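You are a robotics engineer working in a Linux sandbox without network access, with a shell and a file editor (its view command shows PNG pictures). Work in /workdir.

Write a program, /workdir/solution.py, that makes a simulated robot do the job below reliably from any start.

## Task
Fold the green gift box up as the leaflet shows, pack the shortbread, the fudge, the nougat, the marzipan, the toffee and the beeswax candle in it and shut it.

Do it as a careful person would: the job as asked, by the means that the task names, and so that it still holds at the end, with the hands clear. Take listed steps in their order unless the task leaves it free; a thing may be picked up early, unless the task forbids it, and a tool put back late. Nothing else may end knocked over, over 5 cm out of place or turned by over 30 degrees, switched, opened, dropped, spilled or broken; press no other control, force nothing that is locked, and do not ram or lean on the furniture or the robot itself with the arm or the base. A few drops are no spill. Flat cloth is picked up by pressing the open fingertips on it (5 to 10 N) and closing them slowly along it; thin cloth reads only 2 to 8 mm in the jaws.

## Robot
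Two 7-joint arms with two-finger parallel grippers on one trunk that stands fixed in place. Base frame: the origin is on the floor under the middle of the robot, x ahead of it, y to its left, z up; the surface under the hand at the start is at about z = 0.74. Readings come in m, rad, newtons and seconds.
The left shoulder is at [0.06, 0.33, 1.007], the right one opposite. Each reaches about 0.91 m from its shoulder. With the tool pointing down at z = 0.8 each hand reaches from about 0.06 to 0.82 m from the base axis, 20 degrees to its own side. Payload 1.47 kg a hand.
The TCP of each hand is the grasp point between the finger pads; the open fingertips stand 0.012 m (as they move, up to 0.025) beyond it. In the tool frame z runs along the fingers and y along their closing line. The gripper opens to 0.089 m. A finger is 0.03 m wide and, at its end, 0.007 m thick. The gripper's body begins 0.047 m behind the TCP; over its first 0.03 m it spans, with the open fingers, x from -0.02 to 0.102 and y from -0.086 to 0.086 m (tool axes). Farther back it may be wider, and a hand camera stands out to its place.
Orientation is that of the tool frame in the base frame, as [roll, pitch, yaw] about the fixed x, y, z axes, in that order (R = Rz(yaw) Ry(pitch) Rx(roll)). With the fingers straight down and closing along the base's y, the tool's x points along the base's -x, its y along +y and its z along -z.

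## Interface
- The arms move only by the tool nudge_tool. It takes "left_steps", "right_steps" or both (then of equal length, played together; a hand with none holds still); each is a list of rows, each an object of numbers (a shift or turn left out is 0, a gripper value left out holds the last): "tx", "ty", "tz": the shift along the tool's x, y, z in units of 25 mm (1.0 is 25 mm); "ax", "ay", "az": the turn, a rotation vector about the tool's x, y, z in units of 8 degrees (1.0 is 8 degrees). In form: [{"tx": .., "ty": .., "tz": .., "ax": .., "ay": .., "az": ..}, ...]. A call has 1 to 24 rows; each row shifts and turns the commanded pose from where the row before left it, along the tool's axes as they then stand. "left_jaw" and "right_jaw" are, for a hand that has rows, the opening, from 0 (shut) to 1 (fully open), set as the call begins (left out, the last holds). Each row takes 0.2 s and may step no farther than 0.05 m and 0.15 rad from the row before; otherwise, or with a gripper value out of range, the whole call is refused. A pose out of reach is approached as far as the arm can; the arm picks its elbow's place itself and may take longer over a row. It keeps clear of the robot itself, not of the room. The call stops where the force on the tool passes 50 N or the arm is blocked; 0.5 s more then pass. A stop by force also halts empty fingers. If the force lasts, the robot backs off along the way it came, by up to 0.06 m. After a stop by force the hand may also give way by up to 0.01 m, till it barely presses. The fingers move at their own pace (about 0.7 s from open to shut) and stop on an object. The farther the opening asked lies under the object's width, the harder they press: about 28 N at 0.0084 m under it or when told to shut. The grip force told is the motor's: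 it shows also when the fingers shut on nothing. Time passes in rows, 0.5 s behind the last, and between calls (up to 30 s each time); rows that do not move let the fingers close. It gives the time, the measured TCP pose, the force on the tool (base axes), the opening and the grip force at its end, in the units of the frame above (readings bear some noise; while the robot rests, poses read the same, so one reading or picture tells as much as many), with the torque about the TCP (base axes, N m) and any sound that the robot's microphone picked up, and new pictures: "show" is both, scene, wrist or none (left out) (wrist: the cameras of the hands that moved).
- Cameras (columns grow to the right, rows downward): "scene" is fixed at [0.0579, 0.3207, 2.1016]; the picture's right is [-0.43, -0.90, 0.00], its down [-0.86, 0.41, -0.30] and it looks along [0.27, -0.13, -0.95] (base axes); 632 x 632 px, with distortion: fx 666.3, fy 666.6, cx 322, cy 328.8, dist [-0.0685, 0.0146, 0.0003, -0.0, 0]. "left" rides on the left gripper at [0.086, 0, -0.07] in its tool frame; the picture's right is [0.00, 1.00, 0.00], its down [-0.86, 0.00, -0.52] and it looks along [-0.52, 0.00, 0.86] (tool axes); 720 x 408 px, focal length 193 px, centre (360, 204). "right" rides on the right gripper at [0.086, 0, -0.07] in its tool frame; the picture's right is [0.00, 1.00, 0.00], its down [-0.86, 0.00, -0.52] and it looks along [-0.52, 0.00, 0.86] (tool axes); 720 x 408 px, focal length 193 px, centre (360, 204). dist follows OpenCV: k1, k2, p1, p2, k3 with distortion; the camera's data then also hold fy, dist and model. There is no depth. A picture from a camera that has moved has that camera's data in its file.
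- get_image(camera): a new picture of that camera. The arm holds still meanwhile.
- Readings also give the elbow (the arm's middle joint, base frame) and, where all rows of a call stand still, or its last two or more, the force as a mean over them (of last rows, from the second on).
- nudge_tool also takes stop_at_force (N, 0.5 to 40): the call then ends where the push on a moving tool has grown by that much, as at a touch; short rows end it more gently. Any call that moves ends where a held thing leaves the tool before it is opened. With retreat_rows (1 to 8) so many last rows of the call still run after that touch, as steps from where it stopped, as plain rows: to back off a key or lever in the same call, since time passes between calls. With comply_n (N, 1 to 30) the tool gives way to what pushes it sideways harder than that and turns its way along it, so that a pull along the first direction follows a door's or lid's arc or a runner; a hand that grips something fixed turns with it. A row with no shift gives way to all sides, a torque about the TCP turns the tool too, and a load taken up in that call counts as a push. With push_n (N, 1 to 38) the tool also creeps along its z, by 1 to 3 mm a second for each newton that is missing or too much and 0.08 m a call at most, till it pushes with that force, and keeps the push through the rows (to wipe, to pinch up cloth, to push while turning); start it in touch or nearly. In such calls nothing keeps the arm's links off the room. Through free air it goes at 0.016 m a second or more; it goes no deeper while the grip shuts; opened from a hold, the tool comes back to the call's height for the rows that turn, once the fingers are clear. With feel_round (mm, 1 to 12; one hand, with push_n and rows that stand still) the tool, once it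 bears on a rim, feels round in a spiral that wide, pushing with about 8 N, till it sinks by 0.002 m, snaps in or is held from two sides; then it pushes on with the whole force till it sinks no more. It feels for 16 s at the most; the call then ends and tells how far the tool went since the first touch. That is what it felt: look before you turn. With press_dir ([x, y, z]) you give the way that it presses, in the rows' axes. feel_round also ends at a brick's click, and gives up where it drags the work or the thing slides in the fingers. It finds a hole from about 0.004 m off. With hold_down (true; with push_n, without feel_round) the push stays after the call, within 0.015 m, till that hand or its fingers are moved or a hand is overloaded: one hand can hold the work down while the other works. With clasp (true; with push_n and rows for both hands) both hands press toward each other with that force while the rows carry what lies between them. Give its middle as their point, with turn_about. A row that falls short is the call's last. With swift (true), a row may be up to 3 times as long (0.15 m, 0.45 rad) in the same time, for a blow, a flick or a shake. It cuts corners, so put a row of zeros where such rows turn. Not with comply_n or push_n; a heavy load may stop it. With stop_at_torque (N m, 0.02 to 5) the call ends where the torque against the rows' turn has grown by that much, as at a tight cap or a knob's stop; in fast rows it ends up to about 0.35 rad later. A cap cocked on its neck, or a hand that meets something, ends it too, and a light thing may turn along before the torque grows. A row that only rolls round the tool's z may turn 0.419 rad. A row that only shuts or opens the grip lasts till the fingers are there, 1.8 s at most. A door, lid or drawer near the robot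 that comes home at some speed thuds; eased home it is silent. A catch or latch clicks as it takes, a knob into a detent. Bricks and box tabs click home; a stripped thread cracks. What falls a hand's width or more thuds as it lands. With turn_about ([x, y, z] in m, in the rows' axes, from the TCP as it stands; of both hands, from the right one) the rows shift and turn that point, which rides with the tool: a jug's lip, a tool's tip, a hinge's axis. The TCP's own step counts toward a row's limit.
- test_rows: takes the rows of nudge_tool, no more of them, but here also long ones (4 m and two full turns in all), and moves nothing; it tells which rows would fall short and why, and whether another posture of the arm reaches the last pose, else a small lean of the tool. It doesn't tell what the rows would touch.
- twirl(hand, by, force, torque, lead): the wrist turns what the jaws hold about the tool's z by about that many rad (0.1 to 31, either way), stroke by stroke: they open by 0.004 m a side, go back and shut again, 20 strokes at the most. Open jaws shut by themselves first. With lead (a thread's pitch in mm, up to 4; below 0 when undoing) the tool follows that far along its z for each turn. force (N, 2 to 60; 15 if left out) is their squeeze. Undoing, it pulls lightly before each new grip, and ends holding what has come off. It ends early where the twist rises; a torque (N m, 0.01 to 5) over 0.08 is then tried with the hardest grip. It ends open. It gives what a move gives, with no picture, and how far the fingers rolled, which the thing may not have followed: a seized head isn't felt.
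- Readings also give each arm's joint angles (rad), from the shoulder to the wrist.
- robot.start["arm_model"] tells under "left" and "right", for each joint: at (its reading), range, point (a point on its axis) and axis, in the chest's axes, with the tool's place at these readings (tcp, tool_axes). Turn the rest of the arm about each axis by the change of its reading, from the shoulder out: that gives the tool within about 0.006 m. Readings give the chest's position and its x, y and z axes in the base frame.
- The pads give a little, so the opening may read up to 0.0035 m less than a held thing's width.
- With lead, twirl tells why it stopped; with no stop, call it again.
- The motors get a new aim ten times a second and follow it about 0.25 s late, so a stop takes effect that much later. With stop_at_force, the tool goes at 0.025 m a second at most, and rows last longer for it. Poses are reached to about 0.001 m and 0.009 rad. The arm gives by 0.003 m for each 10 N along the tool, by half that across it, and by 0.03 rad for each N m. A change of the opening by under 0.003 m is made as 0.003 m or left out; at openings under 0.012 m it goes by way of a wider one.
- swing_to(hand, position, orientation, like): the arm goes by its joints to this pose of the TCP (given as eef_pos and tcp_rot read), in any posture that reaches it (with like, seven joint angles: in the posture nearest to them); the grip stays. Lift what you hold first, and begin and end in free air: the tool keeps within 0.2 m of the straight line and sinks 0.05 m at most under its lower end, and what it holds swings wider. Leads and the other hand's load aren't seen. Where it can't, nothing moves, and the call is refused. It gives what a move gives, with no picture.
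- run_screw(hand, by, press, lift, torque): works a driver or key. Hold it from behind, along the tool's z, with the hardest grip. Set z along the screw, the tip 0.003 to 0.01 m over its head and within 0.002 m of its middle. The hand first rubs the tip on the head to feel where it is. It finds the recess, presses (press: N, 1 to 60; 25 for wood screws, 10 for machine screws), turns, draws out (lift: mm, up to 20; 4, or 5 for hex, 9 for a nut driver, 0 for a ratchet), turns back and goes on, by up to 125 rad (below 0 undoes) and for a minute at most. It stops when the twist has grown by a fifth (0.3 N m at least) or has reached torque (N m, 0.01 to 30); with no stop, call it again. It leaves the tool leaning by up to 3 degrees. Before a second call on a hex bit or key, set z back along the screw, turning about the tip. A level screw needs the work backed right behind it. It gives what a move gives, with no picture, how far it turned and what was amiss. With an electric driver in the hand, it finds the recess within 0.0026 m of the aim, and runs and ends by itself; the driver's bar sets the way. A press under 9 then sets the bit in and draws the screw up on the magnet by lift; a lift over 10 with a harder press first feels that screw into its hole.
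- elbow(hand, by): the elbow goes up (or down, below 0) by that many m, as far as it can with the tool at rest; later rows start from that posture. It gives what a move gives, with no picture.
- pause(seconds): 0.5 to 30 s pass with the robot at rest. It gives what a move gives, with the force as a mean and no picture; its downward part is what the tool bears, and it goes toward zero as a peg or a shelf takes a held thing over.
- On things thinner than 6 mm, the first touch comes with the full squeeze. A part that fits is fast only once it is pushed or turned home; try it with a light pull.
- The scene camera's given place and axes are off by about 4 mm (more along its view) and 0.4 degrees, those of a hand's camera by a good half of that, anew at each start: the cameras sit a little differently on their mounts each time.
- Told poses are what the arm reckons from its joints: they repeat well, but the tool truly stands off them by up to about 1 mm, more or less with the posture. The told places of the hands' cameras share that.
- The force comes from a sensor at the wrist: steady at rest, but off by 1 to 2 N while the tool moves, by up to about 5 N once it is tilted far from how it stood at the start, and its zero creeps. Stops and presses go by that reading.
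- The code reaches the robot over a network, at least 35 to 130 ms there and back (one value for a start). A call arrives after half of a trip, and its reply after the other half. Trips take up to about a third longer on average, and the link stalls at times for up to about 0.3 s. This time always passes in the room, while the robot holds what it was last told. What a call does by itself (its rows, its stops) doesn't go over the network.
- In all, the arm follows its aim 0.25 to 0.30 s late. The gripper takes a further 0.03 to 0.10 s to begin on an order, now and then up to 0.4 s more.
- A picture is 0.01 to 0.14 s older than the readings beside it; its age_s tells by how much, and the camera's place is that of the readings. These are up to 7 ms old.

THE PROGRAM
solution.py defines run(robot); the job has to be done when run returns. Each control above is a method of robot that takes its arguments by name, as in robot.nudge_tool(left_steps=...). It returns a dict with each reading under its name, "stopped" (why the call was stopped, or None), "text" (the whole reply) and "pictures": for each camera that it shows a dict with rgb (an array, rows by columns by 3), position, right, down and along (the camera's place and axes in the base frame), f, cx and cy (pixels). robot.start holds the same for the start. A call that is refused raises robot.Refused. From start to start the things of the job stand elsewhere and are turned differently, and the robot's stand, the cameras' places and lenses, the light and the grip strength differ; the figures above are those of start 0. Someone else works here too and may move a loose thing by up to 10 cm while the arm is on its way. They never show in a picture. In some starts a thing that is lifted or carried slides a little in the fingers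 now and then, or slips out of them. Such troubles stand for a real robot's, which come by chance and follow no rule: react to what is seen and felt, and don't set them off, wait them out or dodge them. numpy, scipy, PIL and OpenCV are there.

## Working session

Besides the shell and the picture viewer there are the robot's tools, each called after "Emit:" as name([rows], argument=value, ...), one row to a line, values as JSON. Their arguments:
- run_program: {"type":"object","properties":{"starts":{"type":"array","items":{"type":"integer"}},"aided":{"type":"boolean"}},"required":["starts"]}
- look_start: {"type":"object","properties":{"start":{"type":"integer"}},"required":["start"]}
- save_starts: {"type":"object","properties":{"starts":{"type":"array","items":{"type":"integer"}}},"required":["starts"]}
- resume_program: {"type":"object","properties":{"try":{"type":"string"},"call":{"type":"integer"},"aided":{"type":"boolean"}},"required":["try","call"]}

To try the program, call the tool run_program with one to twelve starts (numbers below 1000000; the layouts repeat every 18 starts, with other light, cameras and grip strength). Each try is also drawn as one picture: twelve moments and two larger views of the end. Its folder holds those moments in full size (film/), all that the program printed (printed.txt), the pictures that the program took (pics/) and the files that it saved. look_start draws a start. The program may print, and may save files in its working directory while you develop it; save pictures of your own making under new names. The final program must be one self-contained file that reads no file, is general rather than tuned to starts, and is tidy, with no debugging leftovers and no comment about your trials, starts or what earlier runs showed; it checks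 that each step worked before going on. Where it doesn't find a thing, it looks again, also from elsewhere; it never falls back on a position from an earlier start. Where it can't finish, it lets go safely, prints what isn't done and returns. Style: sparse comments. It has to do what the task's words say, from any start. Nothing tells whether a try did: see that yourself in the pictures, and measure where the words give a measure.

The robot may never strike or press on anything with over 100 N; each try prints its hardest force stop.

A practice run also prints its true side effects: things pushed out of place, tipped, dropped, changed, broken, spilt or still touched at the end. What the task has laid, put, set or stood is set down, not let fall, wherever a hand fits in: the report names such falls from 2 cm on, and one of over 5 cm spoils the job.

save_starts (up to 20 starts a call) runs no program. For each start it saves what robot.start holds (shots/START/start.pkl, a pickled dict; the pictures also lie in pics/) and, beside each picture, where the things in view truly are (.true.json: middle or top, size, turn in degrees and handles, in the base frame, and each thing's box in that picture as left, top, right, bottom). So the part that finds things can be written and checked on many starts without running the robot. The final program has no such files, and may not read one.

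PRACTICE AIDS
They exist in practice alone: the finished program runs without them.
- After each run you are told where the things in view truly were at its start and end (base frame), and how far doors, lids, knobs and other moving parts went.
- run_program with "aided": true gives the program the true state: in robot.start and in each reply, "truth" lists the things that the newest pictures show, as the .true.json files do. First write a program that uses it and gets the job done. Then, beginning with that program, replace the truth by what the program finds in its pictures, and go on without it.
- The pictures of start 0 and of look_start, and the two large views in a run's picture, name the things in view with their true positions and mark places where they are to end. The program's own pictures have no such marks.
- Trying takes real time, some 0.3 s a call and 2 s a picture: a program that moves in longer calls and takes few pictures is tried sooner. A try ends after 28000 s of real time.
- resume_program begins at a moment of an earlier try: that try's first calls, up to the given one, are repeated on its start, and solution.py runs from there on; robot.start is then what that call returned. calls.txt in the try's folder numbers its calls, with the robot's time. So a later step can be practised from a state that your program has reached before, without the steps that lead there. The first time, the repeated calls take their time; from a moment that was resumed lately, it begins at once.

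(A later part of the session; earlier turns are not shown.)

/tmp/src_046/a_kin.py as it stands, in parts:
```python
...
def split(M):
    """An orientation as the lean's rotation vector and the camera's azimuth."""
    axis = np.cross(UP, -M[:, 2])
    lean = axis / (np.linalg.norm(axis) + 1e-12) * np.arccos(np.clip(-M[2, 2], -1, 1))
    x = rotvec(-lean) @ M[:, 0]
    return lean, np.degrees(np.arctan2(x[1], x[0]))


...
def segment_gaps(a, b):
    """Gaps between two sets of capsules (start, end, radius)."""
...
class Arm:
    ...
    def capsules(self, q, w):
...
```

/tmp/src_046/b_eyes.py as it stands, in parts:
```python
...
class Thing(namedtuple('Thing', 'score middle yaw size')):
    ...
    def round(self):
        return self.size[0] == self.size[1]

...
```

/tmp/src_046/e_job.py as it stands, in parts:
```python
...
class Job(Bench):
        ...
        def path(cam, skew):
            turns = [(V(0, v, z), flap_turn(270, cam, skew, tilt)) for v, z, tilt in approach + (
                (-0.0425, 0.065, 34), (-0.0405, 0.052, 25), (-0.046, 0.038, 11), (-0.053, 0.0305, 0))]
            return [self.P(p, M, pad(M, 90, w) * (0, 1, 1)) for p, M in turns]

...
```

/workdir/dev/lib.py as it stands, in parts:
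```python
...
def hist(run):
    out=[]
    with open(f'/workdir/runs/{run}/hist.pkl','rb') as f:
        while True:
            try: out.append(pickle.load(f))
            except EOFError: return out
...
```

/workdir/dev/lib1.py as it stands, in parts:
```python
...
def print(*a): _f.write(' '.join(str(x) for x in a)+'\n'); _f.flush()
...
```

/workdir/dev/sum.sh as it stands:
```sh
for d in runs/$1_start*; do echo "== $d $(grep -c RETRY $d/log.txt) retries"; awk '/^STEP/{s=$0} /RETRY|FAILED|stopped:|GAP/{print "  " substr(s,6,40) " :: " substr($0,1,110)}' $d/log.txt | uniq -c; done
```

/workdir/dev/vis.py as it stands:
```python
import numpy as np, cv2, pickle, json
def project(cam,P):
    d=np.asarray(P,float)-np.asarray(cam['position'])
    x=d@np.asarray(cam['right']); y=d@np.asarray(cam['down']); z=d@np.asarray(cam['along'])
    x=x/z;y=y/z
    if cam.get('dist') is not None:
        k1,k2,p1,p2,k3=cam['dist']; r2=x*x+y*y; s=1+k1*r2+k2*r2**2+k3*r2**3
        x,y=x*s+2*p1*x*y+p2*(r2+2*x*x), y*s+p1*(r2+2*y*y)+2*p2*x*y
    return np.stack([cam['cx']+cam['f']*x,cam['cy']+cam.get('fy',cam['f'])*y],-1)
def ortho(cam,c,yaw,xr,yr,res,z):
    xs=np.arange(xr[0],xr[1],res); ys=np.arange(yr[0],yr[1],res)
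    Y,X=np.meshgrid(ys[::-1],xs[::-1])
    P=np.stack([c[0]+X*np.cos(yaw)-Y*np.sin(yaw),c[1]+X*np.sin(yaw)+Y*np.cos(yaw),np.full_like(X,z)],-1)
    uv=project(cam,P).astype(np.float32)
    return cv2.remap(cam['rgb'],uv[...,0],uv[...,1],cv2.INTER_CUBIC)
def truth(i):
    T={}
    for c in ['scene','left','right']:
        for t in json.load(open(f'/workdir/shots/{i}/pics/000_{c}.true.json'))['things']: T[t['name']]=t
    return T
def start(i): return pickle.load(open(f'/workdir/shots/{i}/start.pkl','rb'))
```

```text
truly, at the start (base frame, m): green gift box middle [0.452, 0.079, 0.741], turned -24.0 degrees; shortbread middle [0.416, -0.241, 0.75], turned 169.0 degrees; green gift box inside top [0.452, 0.081, 0.743], turned -24.0 degrees; fudge middle [0.328, -0.165, 0.75], turned 46.0 degrees; nougat middle [0.376, -0.299, 0.75], turned 12.0 degrees; marzipan middle [0.474, -0.158, 0.749], turned 22.0 degrees; toffee middle [0.498, -0.289, 0.749], turned -83.0 degrees; beeswax candle middle [0.548, -0.173, 0.75], turned 122.0 degrees; green gift box front wall middle [0.411, -0.013, 0.741], turned to -0.0 degrees (shut 90.0, open 0.0); green gift box left side middle [0.341, 0.128, 0.741], turned to -0.0 degrees (shut 90.0, open 0.0); green gift box left front ear middle [0.3, 0.034, 0.741], turned to -0.0 degrees (shut 90.0, open 0.0); green gift box wall top middle [0.4, -0.038, 0.741], turned to -0.0 degrees (shut 90.0, open 0.0); green gift box inner wall middle [0.389, -0.062, 0.741], turned to -0.0 degrees (shut 90.0, open 0.0); orange flat plug middle [0.448, -0.405, 0.745], turned -94.0 degrees; orange charging lead middle [0.348, -0.421, 0.742]; green gift box back wall middle [0.492, 0.172, 0.741], turned to -0.0 degrees (shut 90.0, open 0.0)
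truly, at the end (base frame, m): orange charging lead middle [0.348, -0.421, 0.742]; orange flat plug middle [0.448, -0.405, 0.745], turned -94.0 degrees; green gift box wall top middle [0.462, -0.039, 0.79], turned to 87.4 degrees (shut 90.0, open 0.0); green gift box front wall middle [0.462, -0.042, 0.766], turned to 89.4 degrees (shut 90.0, open 0.0); orange round plug middle [0.445, -0.451, 0.746], turned -94.0 degrees; green gift box inner wall middle [0.461, -0.035, 0.766], turned to 91.7 degrees (shut 90.0, open 0.0); green gift box lid flap middle [0.461, -0.031, 0.771], turned to 87.3 degrees (shut 90.0, open 0.0); green gift box left side middle [0.358, 0.024, 0.766], turned to 89.2 degrees (shut 90.0, open 0.0); green gift box left lid wing middle [0.363, 0.029, 0.772], turned to 93.3 degrees (shut 90.0, open 0.0); green gift box right front ear middle [0.529, -0.032, 0.766], turned to 89.6 degrees (shut 90.0, open 0.0); red flat plug middle [0.441, -0.505, 0.745], turned -94.0 degrees; red charging lead middle [0.341, -0.521, 0.742]; green gift box lid middle [0.453, 0.042, 0.79], turned to 92.2 degrees (shut 90.0, open 0.0); brushroll leaflet middle [0.695, -0.261, 0.873], turned 86.0 degrees; red round plug middle [0.438, -0.551, 0.746], turned -94.0 degrees; green gift box right lid wing middle [0.544, 0.048, 0.772], turned to 93.3 degrees (shut 90.0, open 0.0)
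truly, parts that move: green gift box front wall turns from 90 (shut) to 0 (open) degrees: -0 at the start, -0 to 90.9 on the way, 89.4 at the end; green gift box left side turns from 90 (shut) to 0 (open) degrees: -0 at the start, -0 to 158.7 on the way, 89.2 at the end; green gift box left front ear turns from 90 (shut) to 0 (open) degrees: -0 at the start, -71.3 to 159.9 on the way, 89.6 at the end; green gift box wall top turns from 90 (shut) to 0 (open) degrees: -0 at the start, -0 to 88 on the way, 87.4 at the end; green gift box inner wall turns from 90 (shut) to 0 (open) degrees: -0 at the start, -0.2 to 125.4 on the way, 91.7 at the end; green gift box back wall turns from 90 (shut) to 0 (open) degrees: -0 at the start, -0.1 to 90.5 on the way, 87.3 at the end; green gift box left back ear turns from 90 (shut) to 0 (open) degrees: 0 at the start, -71.3 to 172 on the way, 89.4 at the end; green gift box left lid wing turns from 90 (shut) to 0 (open) degrees: 0 at the start, 0 to 167.6 on the way, 93.3 at the end

start 59: the program ran to its end; ended at 751 s after 480 calls; force stops 0; side effects: none; picture: runs/046_start59/film.png
truly, at the start (base frame, m): green gift box middle [0.581, 0.22, 0.741], turned 29.0 degrees; shortbread middle [0.499, -0.187, 0.75], turned -46.0 degrees; green gift box inside top [0.58, 0.222, 0.743], turned 29.0 degrees; fudge middle [0.567, -0.1, 0.75], turned 175.0 degrees; nougat middle [0.707, -0.118, 0.75], turned 145.0 degrees; marzipan middle [0.494, -0.011, 0.749], turned -10.0 degrees; toffee middle [0.571, -0.041, 0.749], turned -109.0 degrees; beeswax candle middle [0.708, 0.018, 0.75], turned -120.0 degrees; green gift box left back ear middle [0.427, 0.25, 0.741], turned to 0.0 degrees (shut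 90.0, open 0.0); green gift box left side middle [0.476, 0.162, 0.741], turned to -0.0 degrees (shut 90.0, open 0.0); green gift box left lid wing middle [0.389, 0.342, 0.741], turned to 0.0 degrees (shut 90.0, open 0.0); green gift box back wall middle [0.533, 0.309, 0.741], turned to -0.0 degrees (shut 90.0, open 0.0); green gift box left front ear middle [0.525, 0.072, 0.741], turned to -0.0 degrees (shut 90.0, open 0.0); orange charging lead middle [0.523, -0.258, 0.742]; green gift box lid middle [0.487, 0.392, 0.741], turned to -0.0 degrees (shut 90.0, open 0.0); green gift box front wall middle [0.63, 0.132, 0.741], turned to -0.0 degrees (shut 90.0, open 0.0)
truly, at the end (base frame, m): orange charging lead middle [0.523, -0.258, 0.742]; red charging lead middle [0.52, -0.358, 0.742]; orange round plug middle [0.622, -0.284, 0.746], turned -92.0 degrees; orange flat plug middle [0.623, -0.238, 0.745], turned -92.0 degrees; red flat plug middle [0.62, -0.338, 0.745], turned -92.0 degrees; red round plug middle [0.618, -0.384, 0.746], turned -92.0 degrees; green gift box wall top middle [0.541, 0.043, 0.79], turned to 87.8 degrees (shut 90.0, open 0.0); yellow flat plug middle [0.616, -0.438, 0.745], turned -92.0 degrees; green gift box front wall middle [0.541, 0.04, 0.766], turned to 89.4 degrees (shut 90.0, open 0.0); green gift box inner wall middle [0.54, 0.047, 0.766], turned to 91.4 degrees (shut 90.0, open 0.0); green gift box lid flap middle [0.54, 0.051, 0.771], turned to 87.3 degrees (shut 90.0, open 0.0); green gift box left side middle [0.437, 0.107, 0.766], turned to 89.2 degrees (shut 90.0, open 0.0); green gift box left lid wing middle [0.443, 0.112, 0.772], turned to 94.9 degrees (shut 90.0, open 0.0); green gift box back wall middle [0.526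, 0.193, 0.766], turned to 87.3 degrees (shut 90.0, open 0.0); green gift box right front ear middle [0.608, 0.049, 0.766], turned to 89.6 degrees (shut 90.0, open 0.0); green gift box lid middle [0.533, 0.123, 0.79], turned to 92.2 degrees (shut 90.0, open 0.0)
truly, parts that move: green gift box left back ear turns from 90 (shut) to 0 (open) degrees: 0 at the start, -73.9 to 172 on the way, 89.4 at the end; green gift box left side turns from 90 (shut) to 0 (open) degrees: -0 at the start, -0 to 159.5 on the way, 89.2 at the end; green gift box left lid wing turns from 90 (shut) to 0 (open) degrees: 0 at the start, -2.4 to 170.5 on the way, 94.9 at the end; green gift box back wall turns from 90 (shut) to 0 (open) degrees: -0 at the start, -0.1 to 90.5 on the way, 87.3 at the end; green gift box left front ear turns from 90 (shut) to 0 (open) degrees: -0 at the start, -74 to 158.1 on the way, 89.6 at the end; green gift box lid turns from 90 (shut) to 0 (open) degrees: -0 at the start, -0 to 92.2 on the way, 92.2 at the end; green gift box front wall turns from 90 (shut) to 0 (open) degrees: -0 at the start, -0 to 90.6 on the way, 89.4 at the end; green gift box lid flap turns from 90 (shut) to 0 (open) degrees: -0 at the start, -0 to 104.5 on the way, 87.3 at the end

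start 64: the program ran to its end; ended at 733 s after 464 calls; force stops 0; side effects: none; picture: runs/046_start64/film.png
truly, at the start (base frame, m): green gift box middle [0.367, 0.178, 0.741], turned -4.0 degrees; shortbread middle [0.367, -0.261, 0.75], turned 132.0 degrees; green gift box inside top [0.368, 0.18, 0.743], turned -4.0 degrees; fudge middle [0.27, -0.115, 0.75], turned 99.0 degrees; nougat middle [0.416, -0.073, 0.75], turned -156.0 degrees; marzipan middle [0.339, -0.072, 0.749], turned -76.0 degrees; toffee middle [0.464, -0.201, 0.749], turned 78.0 degrees; beeswax candle middle [0.246, -0.261, 0.75], turned -135.0 degrees; green gift box right side middle [0.488, 0.169, 0.741], turned to 0.0 degrees (shut 90.0, open 0.0); green gift box right front ear middle [0.48, 0.067, 0.741], turned to -0.0 degrees (shut 90.0, open 0.0); green gift box front wall middle [0.36, 0.077, 0.741], turned to -0.0 degrees (shut 90.0, open 0.0); orange flat plug middle [0.412, -0.351, 0.745], turned -91.0 degrees; green gift box wall top middle [0.358, 0.05, 0.741], turned to -0.0 degrees (shut 90.0, open 0.0); green gift box right back ear middle [0.495, 0.269, 0.741], turned to 0.0 degrees (shut 90.0, open 0.0); green gift box inner wall middle [0.357, 0.023, 0.741], turned to 0.0 degrees (shut 90.0, open 0.0); gift box leaflet middle [0.658, 0.259, 0.873], turned -86.0 degrees
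truly, at the end (base frame, m): green gift box middle [0.4, 0.037, 0.741], turned 6.0 degrees; shortbread middle [0.344, 0.059, 0.753], turned 96.0 degrees; green gift box inside top [0.4, 0.039, 0.743], turned 6.0 degrees; fudge middle [0.396, 0.07, 0.753], turned -83.0 degrees; nougat middle [0.446, 0.072, 0.753], turned -84.0 degrees; marzipan middle [0.405, 0.007, 0.752], turned -84.0 degrees; toffee middle [0.351, 0.001, 0.752], turned 176.0 degrees; beeswax candle middle [0.246, -0.261, 0.75], turned -135.0 degrees; orange charging lead middle [0.313, -0.373, 0.742]; orange flat plug middle [0.412, -0.351, 0.745], turned -91.0 degrees; green gift box lid flap middle [0.374, 0.264, 0.876], turned to 53.4 degrees (shut 90.0, open 0.0); red charging lead middle [0.311, -0.473, 0.742]; orange round plug middle [0.412, -0.397, 0.746], turned -91.0 degrees; red flat plug middle [0.411, -0.451, 0.745], turned -91.0 degrees; red round plug middle [0.41, -0.497, 0.746], turned -91.0 degrees; green gift box wall top middle [0.408, -0.036, 0.79], turned to 86.4 degrees (shut 90.0, open 0.0)
truly, parts that move: green gift box right side turns from 90 (shut) to 0 (open) degrees: 0 at the start, 0 to 158.6 on the way, 89.2 at the end; green gift box right front ear turns from 90 (shut) to 0 (open) degrees: -0 at the start, -70.9 to 158.2 on the way, 89.6 at the end; green gift box front wall turns from 90 (shut) to 0 (open) degrees: -0 at the start, -0 to 90.6 on the way, 89.4 at the end; green gift box wall top turns from 90 (shut) to 0 (open) degrees: -0 at the start, -0 to 88.9 on the way, 86.4 at the end; green gift box right back ear turns from 90 (shut) to 0 (open) degrees: 0 at the start, -70.8 to 172 on the way, 88.9 at the end; green gift box inner wall turns from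 90 (shut) to 0 (open) degrees: 0 at the start, -0.2 to 125 on the way, 92.8 at the end; green gift box right lid wing turns from 90 (shut) to 0 (open) degrees: 0 at the start, 0 to 166.8 on the way, 94.2 at the end; green gift box back wall turns from 90 (shut) to 0 (open) degrees: -0 at the start, -0.1 to 89.5 on the way, 37.9 at the end
Not done: packing the beeswax candle and all that follows (out of reach).
```

```bash
cd /workdir; sh dev/sum.sh 046 | grep -v 'changed by as much' | cut -c1-150
```

```text
== runs/046_start55 0 retries
== runs/046_start56 3 retries
      1   folding the near side ('near side',) ::    stopped: stopped in row 9 (left hand): the force on the tool passed its limit at 50 N (the readin
      1   folding the near side ('near side',) :: RETRY stopped in row 9 (left hand): the force 
      1   folding the near side ('near side',) ::    stopped: stopped in row 9 (left hand): the force on the tool passed its limit at 50 N (the readin
      1   folding the near side ('near side',) :: RETRY stopped in row 9 (left hand): the force 
      1   folding the tuck ('tuck',) :: RETRY the arms would meet
== runs/046_start58 1 retries
      1   locking the front wall () ::    stopped: stopped in row 2 (right hand): the held thing left the tool; the commanded pose is now the measure
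      1   folding the near wing ('near wing',) :: RETRY None
== runs/046_start59 0 retries
      1   locking the front wall () ::    stopped: stopped in row 7 (right hand): the held thing left the tool; the commanded pose is now the measure
      2   locking the front wall () ::    GAP 0.008
== runs/046_start61 8 retries
      1   packing the toffee ('toffee',) ::    stopped: stopped in row 8 (right hand): the held thing left the tool; the commanded pose is now the mea
      1   packing the toffee ('toffee',) :: RETRY None
      1   packing the toffee ('toffee',) :: RETRY None
      1   packing the toffee ('toffee',) :: RETRY None
      1   packing the toffee ('toffee',) :: RETRY None
      1   packing the toffee ('toffee',) :: RETRY None
      1   packing the toffee ('toffee',) :: RETRY None
      1   packing the toffee ('toffee',) :: RETRY None
      1   packing the toffee ('toffee',) :: RETRY None
      1   packing the toffee ('toffee',) :: FAILED repeating it does not help
== runs/046_start63 2 retries
      1   raising the front wall () :: RETRY None
      1   packing the nougat ('nougat',) :: RETRY out of reach
== runs/046_start64 8 retries
      8   packing the beeswax candle ('beeswax can :: RETRY out of reach
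      1   packing the beeswax candle ('beeswax can :: FAILED out of reach
== runs/046_start65 14 retries
      2   folding the near side ('near side',) :: RETRY None
      4   creasing the inner wall ('inner wall',) :: RETRY None
      1   locking the front wall () :: RETRY there is no free way for a hand
      1   creasing the back wall () :: RETRY None
      1   creasing the back wall () ::    stopped: stopped in row 17 (left hand): the force on the tool passed its limit at 70 N (the readings are fr
      1   creasing the back wall () :: RETRY stopped in row 17 (left hand): the force
      1   folding the near wing ('near wing',) :: RETRY the box has moved or sprung open
      2   locking the front wall again () :: RETRY the box has moved or sprung open
      1   locking the front wall again () :: RETRY None
      1   locking the front wall again () :: RETRY the box has moved or sprung open
== runs/046_start66 0 retries
== runs/046_start67 0 retries
      1   packing the marzipan ('marzipan',) ::    GAP 0.005
== runs/046_start68 0 retries
== runs/046_start69 0 retries
      1   locking the front wall () ::    stopped: stopped in row 3 (right hand): the held thing left the tool; the commanded pose is now the measure
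```

```bash
cd /workdir; awk '/STEP packing the toffee/{f=1} f' runs/046_start61/log.txt | cut -c1-200 | head -40; echo; awk '/STEP packing the bees/{f=1} f' runs/046_start64/log.txt | cut -c1-240 | head -24
```

```text
STEP packing the toffee ('toffee',)
arrange right score 1.00 cost 0.04 0 moves 1 -143.0
arrange right score 1.00 cost 0.18 0 moves 1 -173.0
resync [-0.6 -0.4 -2.2] [-0.001  0.001  0.004]
#409 spot2 toffee 0.83 local [  97.2 -188.7    0. ] 0 err [-0.7  0.9] -79 tilt 0 z [0.74, 0.759]
#409 spot2 candle 0.90 local [ -69.8 -226.4    0. ] 0 err [-1.7  0.9] 57 tilt 0 z [0.74, 0.761]
arrange right score 1.00 cost 1.13 0 moves 1 172.0
#411 spot1 toffee 0.72 local [  96.2 -188.5    0. ] 0 err [-1.7  0.9] -79 tilt 0 z [0.74, 0.759]
#413 spot1 toffee 0.64 local [  95.4 -187.4    0. ] 0 err [-2.7  1.9] -79 tilt 0 z [0.74, 0.759]
#415 grip 0.043 0.0421 18.3 t=658.0 r p=[  90.6 -186.6    9. ] F=[ 0.   0.2 -0.1]  
arrange right score 1.00 cost 0.00 0 moves 1 -90.0
   stopped: stopped in row 8 (right hand): the held thing left the tool; the commanded pose is now the measured one
RETRY None
straighten right [ 1.09  0.14 -0.39  2.26  0.39  0.74  1.5 ]
arrange right score 1.00 cost 0.00 0 moves 1 -173.0
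arrange right score 1.00 cost 0.00 0 moves 1 -173.0
#426 spot2 toffee 0.61 local [-33.1 -40.7   0. ] 0 err [-0.7  0.9] -9 tilt 0 z [0.743, 0.762]
#426 spot2 candle 0.88 local [ -69.8 -226.4    0. ] 0 err [-1.7  0.9] 57 tilt 0 z [0.74, 0.761]
arrange right score 1.00 cost 3.12 0 moves 1 -8.0
#429 spot1 toffee 0.68 local [-35.4 -42.4   0. ] 0 err [-2.7 -1.1] -9 tilt 0 z [0.743, 0.762]
   stopped: stopped in row 3 (right hand): the force on the tool changed by as much as was asked; the commanded pose now lies on the row's line, as far along as t
RETRY None
arrange right score 1.00 cost 0.00 0 moves 1 -173.0
straighten right [ 1.27 -0.14 -0.46  2.29 -0.08  0.98 -2.55]
arrange right score 1.00 cost 0.00 0 moves 1 -173.0
#436 spot2 toffee 0.58 local [-33.1 -40.7   0. ] 0 err [-0.7  0.9] -9 tilt 0 z [0.743, 0.762]
#436 spot2 candle 0.89 local [ -69.8 -226.4    0. ] 0 err [-1.7  0.9] 57 tilt 0 z [0.74, 0.761]
#436 spot2 toffee 0.58 local [-33.1 -40.7   0. ] 0 err [-0.7  0.9] -9 tilt 0 z [0.743, 0.762]
arrange right score 1.00 cost 3.55 0 moves 1 -8.0
#439 spot1 toffee 0.67 local [-34.4 -42.6   0. ] 0 err [-1.7 -1.1] -9 tilt 0 z [0.743, 0.762]
   stopped: stopped in row 3 (right hand): the force on the tool changed by as much as was asked; the commanded pose now lies on the row's line, as far along as t
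RETRY None
arrange right score 1.00 cost 0.00 0 moves 1 -173.0
straighten right [ 1.1  -0.13 -0.3   2.29 -0.05  0.98 -2.57]
arrange right score 1.00 cost 0.00 0 moves 1 -173.0
#446 spot2 toffee 0.57 local [-33.1 -40.7   0. ] 0 err [-0.7  0.9] -9 tilt 0 z [0.743, 0.762]
#446 spot2 candle 0.87 local [ -69.8 -226.4    0. ] 0 err [-1.7  0.9] 57 tilt 0 z [0.74, 0.761]
#446 spot2 toffee 0.57 local [-33.1 -40.7   0. ] 0 err [-0.7  0.9] -9 tilt 0 z [0.743, 0.762]
arrange right score 1.00 cost 4.04 0 moves 1 -8.0
#449 spot1 toffee 0.68 local [-35.4 -42.4   0. ] 0 err [-2.7 -1.1] -9 tilt 0 z [0.743, 0.762]

STEP packing the beeswax candle ('beeswax candle',)
arrange right score 1.00 cost 0.00 0 moves 1 -171.0
   | right hand out of reach, approached as far as the arm can: row 13 (row 13: the arm would meet the robot's body; short by 0.01 m and 0.14 rad)
RETRY out of reach
#419 see ('back wall',) t=675.2 agree=[119.  13.] d=[ 0.6 -1.6  0.1] err [-1.7 -1.7 -0.5] fw=87? wt=88? iw=98? bw=40? tuck=53 ns=91? nfe=90 nbe=87? nwg=98? fs=88(+6)? ffe=90? fbe=89? fwg=94(+6)
arrange right score 1.00 cost 0.00 0 moves 1 -171.0
   | right hand out of reach, approached as far as the arm can: row 2 (row 2: the arm would meet the robot's body; short by 0.006 m and 0.052 rad)
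RETRY out of reach
#424 see ('back wall',) t=680.3 agree=[120.  25.] d=[ 0.2 -0.2 -0.1] err [-1.5 -1.9 -0.6] fw=86? wt=88? iw=98? bw=40? tuck=53 ns=91? nfe=90 nbe=87? nwg=98? fs=94? ffe=90? fbe=92? fwg=94(+6)
berth [0.388 0.064 6.36 ] [ 0.01 -0.03  0.  ]
arrange right score 1.00 cost 0.00 0 moves 1 0.0
#428 see () t=688.6 agree=[119.  22.] d=[0.1 3.7 0. ] err [-1.3  1.8 -0.6] fw=89 wt=88 iw=91(+7) bw=40? tuck=53? ns=89 nfe=90 nbe=87 nwg=98? fs=89 ffe=90 fbe=93? fwg=100(+5)?
#430 pinch t=691.9 r p=[ -1.4 -73.   26.6] F=[-0.3  0.  -0.3]  
#435 see () t=696.1 agree=[119.  24.] d=[ 1.5  1.1 -0.2] err [-0.8  1.9  0.2] fw=89 wt=86 iw=93(+5) bw=42? tuck=53? ns=89 nfe=90 nbe=87 nwg=100? fs=89 ffe=90 fbe=90? fwg=105?
arrange right score 1.00 cost 0.00 0 moves 1 -171.0
   | right hand out of reach, approached as far as the arm can: row 1 (row 1: the arm would meet the robot's body; short by 0.015 m and 0.14 rad)
RETRY out of reach
#441 see ('back wall',) t=706.9 agree=[96. 17.] d=[-0.7 -3.6  0.5] err [-1.6 -1.7  0.7] fw=87? wt=86 iw=98? bw=41(-4)? tuck=53(+8) ns=89? nfe=90 nbe=88? nwg=100? fs=89? ffe=90? fbe=89? fwg=103?
arrange right score 1.00 cost 0.00 0 moves 1 -172.0
   | right hand out of reach, approached as far as the arm can: row 2 (row 2: the arm would meet the robot's body; short by 0.022 m and 0.087 rad)
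RETRY out of reach
#446 see ('back wall',) t=712.0 agree=[107.  15.] d=[-0.2 -0.6  0.2] err [-1.8 -2.4  0.9] fw=86? wt=86 iw=98? bw=37? tuck=53(+13) ns=89? nfe=90 nbe=88? nwg=100? fs=90? ffe=90? fbe=89? fwg=104?
arrange right score 1.00 cost 0.00 0 moves 1 -172.0
   | right hand out of reach, approached as far as the arm can: row 2 (row 2: the arm would meet the robot's body; short by 0.022 m and 0.052 rad)
```

```bash
cd /workdir; cat > /tmp/g.py <<'E'
import sys; sys.path.insert(0,'dev')
from lib import *
import glob
for d in sorted(glob.glob('runs/04[016]_start*')):
    run=d[5:]; s=int(run.split('start')[1]); H=[r for r in hist(run) if r[0]=='call']
    st=start(s%18); arms={h:Arm(st,h) for h in (L,R)}; out=[]
    for r in H:
        o=r[4]
        for h in (L,R):
            c=arms[h].capsules(np.array(o[h+'_joint angles']),o[h+'_gripper_width'])
            G=segment_gaps([x[:4] for x in c],[x[8:] for x in c]); i=np.unravel_index(G.argmin(),G.shape)
            out.append((round(G.min(),3),r[1],h[0],int(i[0]),int(i[1])+8,np.round(o[h+'_eef_pos'],2).tolist()))
    print(run,open(d+'/log.txt').read().count("robot's body"),[tuple(map(lambda x:float(x) if isinstance(x,np.floating) else x,o)) for o in sorted(out)[:3] if o[0]<0.05])
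E
python /tmp/g.py; grep -h "out of reach," runs/04*/log.txt runs/039*/log.txt | cut -c1-200 | sort | uniq -c
```

```text
040_start0 0 []
040_start11 0 []
040_start14 0 []
040_start19 0 []
040_start21 0 []
040_start25 0 []
040_start26 0 []
040_start30 0 []
040_start31 0 []
040_start4 0 [(0.001, 349, 'r', 1, 13, [0.23, -0.23, 0.93]), (0.03, 339, 'r', 0, 13, [0.23, -0.23, 0.93]), (0.03, 341, 'r', 0, 13, [0.23, -0.24, 0.93])]
040_start5 0 []
040_start9 0 []
041_start20 0 []
041_start21 0 []
041_start24 0 []
041_start26 0 []
041_start28 1 [(0.002, 437, 'r', 0, 13, [0.22, -0.28, 0.95]), (0.008, 443, 'r', 1, 21, [0.22, -0.32, 0.93]), (0.018, 438, 'r', 0, 13, [0.23, -0.28, 0.96])]
041_start33 0 []
041_start34 0 []
041_start35 0 []
041_start36 0 []
041_start4 0 [(0.025, 485, 'r', 2, 8, [0.27, -0.19, 0.77]), (0.025, 486, 'r', 2, 8, [0.27, -0.19, 0.77]), (0.03, 477, 'r', 0, 13, [0.23, -0.24, 0.93])]
041_start41 0 []
041_start47 0 []
046_start55 0 []
046_start56 0 [(0.02, 476, 'r', 2, 8, [0.28, -0.14, 0.77]), (0.02, 477, 'r', 2, 8, [0.28, -0.14, 0.77]), (0.03, 474, 'r', 2, 8, [0.28, -0.14, 0.8])]
046_start58 0 [(0.016, 359, 'r', 2, 8, [0.27, -0.19, 0.84]), (0.016, 361, 'r', 2, 8, [0.27, -0.19, 0.8]), (0.029, 363, 'r', 2, 8, [0.27, -0.19, 0.77])]
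046_start59 0 []
046_start61 0 [(0.041, 360, 'r', 0, 13, [0.24, -0.23, 0.93]), (0.041, 362, 'r', 0, 13, [0.24, -0.23, 0.93])]
046_start63 0 []
046_start64 8 [(-0.005, 436, 'r', 0, 13, [0.21, -0.29, 0.96]), (-0.005, 437, 'r', 0, 13, [0.21, -0.29, 0.96]), (-0.003, 442, 'r', 1, 13, [0.22, -0.29, 0.96])]
046_start65 0 [(0.045, 856, 'l', 1, 9, [0.34, 0.31, 0.77]), (0.045, 862, 'l', 1, 9, [0.31, 0.3, 0.78]), (0.047, 857, 'l', 1, 9, [0.35, 0.31, 0.77])]
046_start66 0 []
046_start67 0 []
046_start68 0 []
046_start69 0 []
      1    | right hand out of reach, approached as far as the arm can: row 1 (row 1: the arm would meet the robot's body; short by 0.015 m and 0.14 rad)
      2    | right hand out of reach, approached as far as the arm can: row 13 (row 13: the arm would meet the robot's body; short by 0.01 m and 0.14 rad)
      1    | right hand out of reach, approached as far as the arm can: row 2 (row 2: the arm would meet the robot's body; short by 0.006 m and 0.052 rad)
      1    | right hand out of reach, approached as far as the arm can: row 2 (row 2: the arm would meet the robot's body; short by 0.021 m and 0.017 rad)
      1    | right hand out of reach, approached as far as the arm can: row 2 (row 2: the arm would meet the robot's body; short by 0.022 m and 0.017 rad)
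      1    | right hand out of reach, approached as far as the arm can: row 2 (row 2: the arm would meet the robot's body; short by 0.022 m and 0.035 rad)
      1    | right hand out of reach, approached as far as the arm can: row 2 (row 2: the arm would meet the robot's body; short by 0.022 m and 0.052 rad)
      1    | right hand out of reach, approached as far as the arm can: row 2 (row 2: the arm would meet the robot's body; short by 0.022 m and 0.087 rad)
      1    | right hand out of reach, approached as far as the arm can: row 3 (row 3: the arm is stretched; short by 0.022 m and 0.0 rad)
```

```bash
cd /workdir; awk '/STEP folding the near side/{f=1} /STEP folding the far side/{f=0} f' runs/046_start65/log.txt | cut -c1-150; awk '/STEP creasing the inner/{f=1} /STEP raising/{f=0} f' runs/046_start65/log.txt | cut -c1-130 | head -60
```

```text
STEP folding the near side ('near side',)
straighten right [ 0.84  0.92 -0.36  0.9   0.29  1.37  2.56]
arrange right score 0.93 cost 0.00 0.19 moves 2 hold (0.045, 0.02, 0.003) 90.0 [-33.   0.   0.]
#20 see () t=52.0 agree=[232.  33.] d=[-0.4  0.1 -0.1] err [ 0.4 -1.  -0.5] 
#22 hold t=55.4 l p=[44.2 20.1  2.3] F=[-0.1  0.6 29.6]  
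#24 see () t=55.4 agree=[180.  18.] d=[0.1 0.2 0.1] err [ 0.5 -0.8 -0.4] 
#26 in t=59.2 r p=[-142.4   -4.5    0.5] F=[-0.5  1.2  2.5]  
#27 in t=60.4 r p=[-130.9   -4.9    0.9] F=[-0.9  0.   1.5]  
#30 in t=65.3 r p=[-142.3   -4.5    3.1] F=[-2.3 -0.   2.9]  
#31 in t=66.6 r p=[-131.8   -4.2    3.3] F=[-2.1  0.5  3.9]  
#34 in t=72.4 r p=[-142.1   -4.6    3. ] F=[-0.3 -0.1  2.1]  
#35 in t=73.7 r p=[-131.    -4.     2.9] F=[-3.   0.2  4.2]  
#38 over t=80.0 r p=[-80.1  -4.6  24.9] F=[-0.1 -0.3 -0.3]  
#40 squash t=82.8 r p=[-50.5  -5.   14.6] F=[-0.1 -0.   0. ]  
#44 see ('near side', 'near front ear', 'near back ear') t=88.6 agree=[194.  14.] d=[-0.3  0.4 -0.2] err [ 0.3 -0.5 -0.5] ns=-0 nfe=0(+6) nbe=0(-37)
RETRY None
arrange right score 0.91 cost 0.00 0.00 moves 1 hold (0.045, 0.02, 0.003) 90.0 [-33.   0.   0.]
#47 see () t=91.6 agree=[176.  42.] d=[ 0.3 -0.4  0.2] err [ 0.6 -0.8 -0.3] ns=-0 nfe=0 nbe=0(-36)
#47 hold t=91.6 l p=[44.  19.9  2.3] F=[ 0.2  0.7 29.8]  
#49 in t=94.6 r p=[-141.8   -4.5    0.8] F=[-0.2  0.5 -0.1]  
#50 in t=95.8 r p=[-124.1   -4.8    1.2] F=[ 0.   0.2 -0.3]  
#53 in t=100.9 r p=[-144.3   -5.     1.3] F=[-3.6 -0.2  0.6]  
#54 in t=102.2 r p=[-135.3   -5.1    3.1] F=[-0.1 -0.5  2.8]  
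#57 in t=107.2 r p=[-141.9   -4.6    3.1] F=[-0.2  0.2  2.9]  
#58 in t=108.5 r p=[-130.4   -4.1    2.9] F=[-2.8  0.2  4.8]  
#61 over t=114.8 r p=[-80.9  -4.8  24.2] F=[ 0.6 -0.2  0. ]  
#63 squash t=117.7 r p=[-50.6  -4.7  13.6] F=[ 0.1 -0.1 -0.2]  
#67 see ('near side', 'near front ear', 'near back ear') t=123.5 agree=[191.  14.] d=[-0.2  0.5 -0.2] err [ 0.4 -0.3 -0.5] ns=-0 nfe=0(+5) nbe=0(-36)
RETRY None
arrange right score 0.90 cost 0.00 0.00 moves 1 hold (0.045, 0.02, 0.003) 90.0 [-33.   0.   0.]
#70 see () t=126.5 agree=[176.  39.] d=[ 0.4 -0.5  0.2] err [ 0.9 -0.8 -0.3] ns=-0 nfe=0 nbe=0(-36)
#70 hold t=126.5 l p=[43.8 20.   2.3] F=[ 0.1  0.7 29.9]  
#72 in t=129.6 r p=[-142.7   -5.1    0.9] F=[0.2 0.1 0.1]  
#73 in t=130.8 r p=[-125.    -5.8    1.4] F=[0.  0.  0.2]  
#76 in t=135.9 r p=[-144.2   -4.5    0.9] F=[-4.2 -0.7  1.3]  
#77 in t=137.2 r p=[-142.9   -4.4    0.5] F=[-14.2  -2.7   4.8]  
#78 a42 t=138.8 r p=[-131.1   -4.6   26.8] F=[-12.8  -1.1   3.8]  
#79 a72 t=140.0 r p=[-108.8   -4.4   44.8] F=[-9.  -1.8 13.4]  
#82 over t=146.1 r p=[-79.7  -5.4  26.5] F=[-2.6 -0.8  2.8]  
#84 squash t=149.0 r p=[-55.   -4.2  18.5] F=[-16.9  -1.4  11. ]  nbe=-53 nfe=-53 ns=154
#88 see ('near side', 'near front ear', 'near back ear') t=154.8 agree=[199.   3.] d=[4.  4.4 0.5] err [-0.2 -0.3  0.2] ns=88 nfe=-35 nbe=-35
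STEP creasing the inner wall ('inner wall',)
arrange right score 1.00 cost 0.00 0.15 moves 2 hold (0, 0.05, 0.003) 90.0 [-25.   0.   0.]
#173 see () t=277.1 agree=[205.  24.] d=[-0.6  1.3  0.2] err [-0.5 -0.1  0.6] ns=78? nfe=82 nbe=90 fs=79? ffe=82 fbe=90
#175 hold t=280.3 l p=[ 0.7 49.   2.5] F=[-0.7 -0.8 32. ]  
#177 see () t=280.3 agree=[130.  30.] d=[-0.2 -0.2  0. ] err [-0.7 -0.4  0.7] ns=78 nfe=85? nbe=90 fs=78 ffe=84? fbe=90
#179 in t=284.0 r p=[   0.3 -175.8    0.3] F=[0.4 0.1 2.3]  
#180 in t=285.3 r p=[   1.4 -163.5    0.5] F=[ 0.2 -2.2  2.9]  
#183 in t=291.1 r p=[   0.7 -174.9    3.3] F=[0.2 0.5 0.4]  
#184 in t=292.4 r p=[   0.9 -157.4    3.6] F=[-0.3 -0.3  1.2]  
#187 in t=297.6 r p=[   0.8 -176.3    2.8] F=[ 0.1 -1.8  2.7]  
#188 in t=298.8 r p=[   0.7 -163.5    3.5] F=[ 0.1 -2.3  3.2]  
#191 over t=305.4 r p=[   1.2 -110.1   21.8] F=[ 0.9 -0.5 -0.1]  
#195 see ('inner wall',) t=309.0 agree=[154.  30.] d=[ 0.6 -0.  -0.1] err [-0.2 -0.4  0.6] wt=-0(+4) iw=0 ns=78 nfe=84? nbe=90(-3)
RETRY None
arrange right score 1.00 cost 0.00 0.00 moves 1 hold (0, 0.05, 0.003) 90.0 [-25.   0.   0.]
#198 see () t=311.2 agree=[131.  31.] d=[-0.4 -0.1  0.1] err [-0.6 -0.6  0.7] wt=-0(+4) iw=0 ns=78 nfe=84? nbe=90 fs=78 ffe=83? fb
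#198 hold t=311.2 l p=[ 0.8 49.4  2.5] F=[-0.5 -0.9 32.2]  fbe=90 fs=78 nbe=90 ns=78
#200 in t=314.9 r p=[   1.3 -175.9   -0.1] F=[ 0.3 -1.3  2.3]  
#201 in t=316.2 r p=[   1.1 -162.4    0.4] F=[ 0.7 -2.1  2.8]  
#204 in t=321.1 r p=[   1.  -176.4    2.7] F=[ 0.9 -1.3  0.6]  
#205 in t=322.4 r p=[   0.4 -161.9    3.2] F=[ 0.3 -1.9  1.6]  
#208 in t=328.2 r p=[   2.2 -177.8    1.7] F=[-0.  -0.1  0.2]  
#209 in t=329.4 r p=[   2.7 -162.6    3.1] F=[-0.1 -2.1  3.4]  
#212 over t=336.2 r p=[   0.5 -109.5   22.5] F=[ 0.3  0.1 -0.1]  
#216 see ('inner wall',) t=339.9 agree=[151.  33.] d=[ 0.6  0.2 -0.1] err [ 0.  -0.4  0.6] wt=-0(+4) iw=0 ns=78 nfe=83? nbe=90(-4)
RETRY None
arrange right score 1.00 cost 0.00 0.00 moves 1 hold (0, 0.05, 0.003) 90.0 [-25.   0.   0.]
#219 see () t=342.1 agree=[130.  24.] d=[-0.6  0.1  0.1] err [-0.5 -0.3  0.7] wt=-0(+4) iw=0 ns=78 nfe=84? nbe=90 fs=78 ffe=83? fb
#219 hold t=342.1 l p=[ 0.9 49.3  2.5] F=[-0.6 -0.9 32.3]  fbe=90 fs=78 nbe=90 ns=78
#221 in t=346.0 r p=[   0.8 -174.9    0.5] F=[0.9 0.4 1.1]  
#222 in t=347.2 r p=[   0.3 -160.2    0.8] F=[ 0.5 -1.2  2.1]  
#225 in t=352.2 r p=[   1.6 -176.     3.2] F=[ 0.4 -0.4  0.4]  
#226 in t=353.5 r p=[   1.1 -161.4    3.3] F=[-0.2 -1.4  1.3]  
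#229 in t=358.5 r p=[   1.1 -176.7    2.5] F=[-1.  -1.5  2.7]  
#230 in t=359.8 r p=[   1.8 -164.2    3.3] F=[-0.1 -2.3  3.2]  
#233 over t=366.1 r p=[   0.7 -109.6   21.6] F=[ 0.3  0.3 -0.9]  
#237 see ('inner wall',) t=369.6 agree=[155.  31.] d=[ 0.3  0.  -0.2] err [-0.2 -0.3  0.5] wt=-0(+4) iw=0 ns=78 nfe=84? nbe=90(-5)
RETRY None
arrange right score 1.00 cost 0.00 0.00 moves 1 hold (0, 0.05, 0.003) 90.0 [-25.   0.   0.]
#240 see () t=372.5 agree=[133.  26.] d=[-0.3 -0.   0.1] err [-0.5 -0.3  0.7] wt=-0 iw=0 ns=78 nfe=84? nbe=90 fs=78 ffe=83? fbe=90
#240 hold t=372.5 l p=[ 0.8 49.3  2.5] F=[-0.3 -0.9 32.2]  fbe=90 fs=78 nbe=90 ns=78
#242 in t=375.8 r p=[   1.  -175.8    0.2] F=[ 0.6 -0.9  1.5]  
#243 in t=377.0 r p=[   1.  -160.1    0.8] F=[ 0.7 -0.5  1.6]  
#246 in t=382.9 r p=[   2.1 -176.5    2.7] F=[-0.  -1.5  1.4]  
#247 in t=384.1 r p=[   2.  -162.9    3. ] F=[-0.4 -2.1  3. ]  
#250 in t=389.8 r p=[   0.  -175.9    2.9] F=[ 0.2 -0.7  1.3]  
#251 in t=391.0 r p=[  -0.  -161.9    3.4] F=[ 0.3 -1.7  2.8]  
#254 over t=397.5 r p=[   1.  -110.3   21.5] F=[0.4 0.  0.1]  
#258 see ('inner wall',) t=401.1 agree=[151.  36.] d=[ 0.5 -0.2 -0.1] err [-0.  -0.5  0.6] wt=-0(+4) iw=0 ns=78 nfe=83? nbe=90(-5)
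RETRY None
arrange right score 1.00 cost 0.00 0.00 moves 1 hold (0, 0.05, 0.003) 90.0 [-25.   0.   0.]
#261 see () t=403.2 agree=[134.  36.] d=[-0.4  0.5  0.2] err [-0.4 -0.   0.8] wt=-0(+4) iw=0 ns=78 nfe=84? nbe=90(-4) fs=78 ffe=83
#261 hold t=403.2 l p=[ 0.9 49.   2.5] F=[-0.3 -0.6 32.1]  fbe=90 fs=78 nbe=90 ns=78
#263 in t=406.4 r p=[   1.3 -175.2    0.6] F=[ 0.  -0.4  0.3]  
#264 in t=407.7 r p=[   1.  -158.5    1. ] F=[ 0.1  0.4 -0.2]  
#267 in t=412.9 r p=[   0.1 -177.1    0.4] F=[-1.5 -3.4  0.9]  
#268 in t=414.2 r p=[   1.4 -175.6    0.9] F=[ -2.3 -12.5   1.7]  
#269 a42 t=416.3 r p=[   2.2 -163.5   30.8] F=[ -1.  -13.9   5.9]  
#270 a72 t=417.6 r p=[   1.9 -140.2   46.4] F=[ 0.9 -7.6 12.6]  
#273 over t=423.8 r p=[   1.4 -111.8   21.9] F=[ 0.3 -4.4  1.3]  
```

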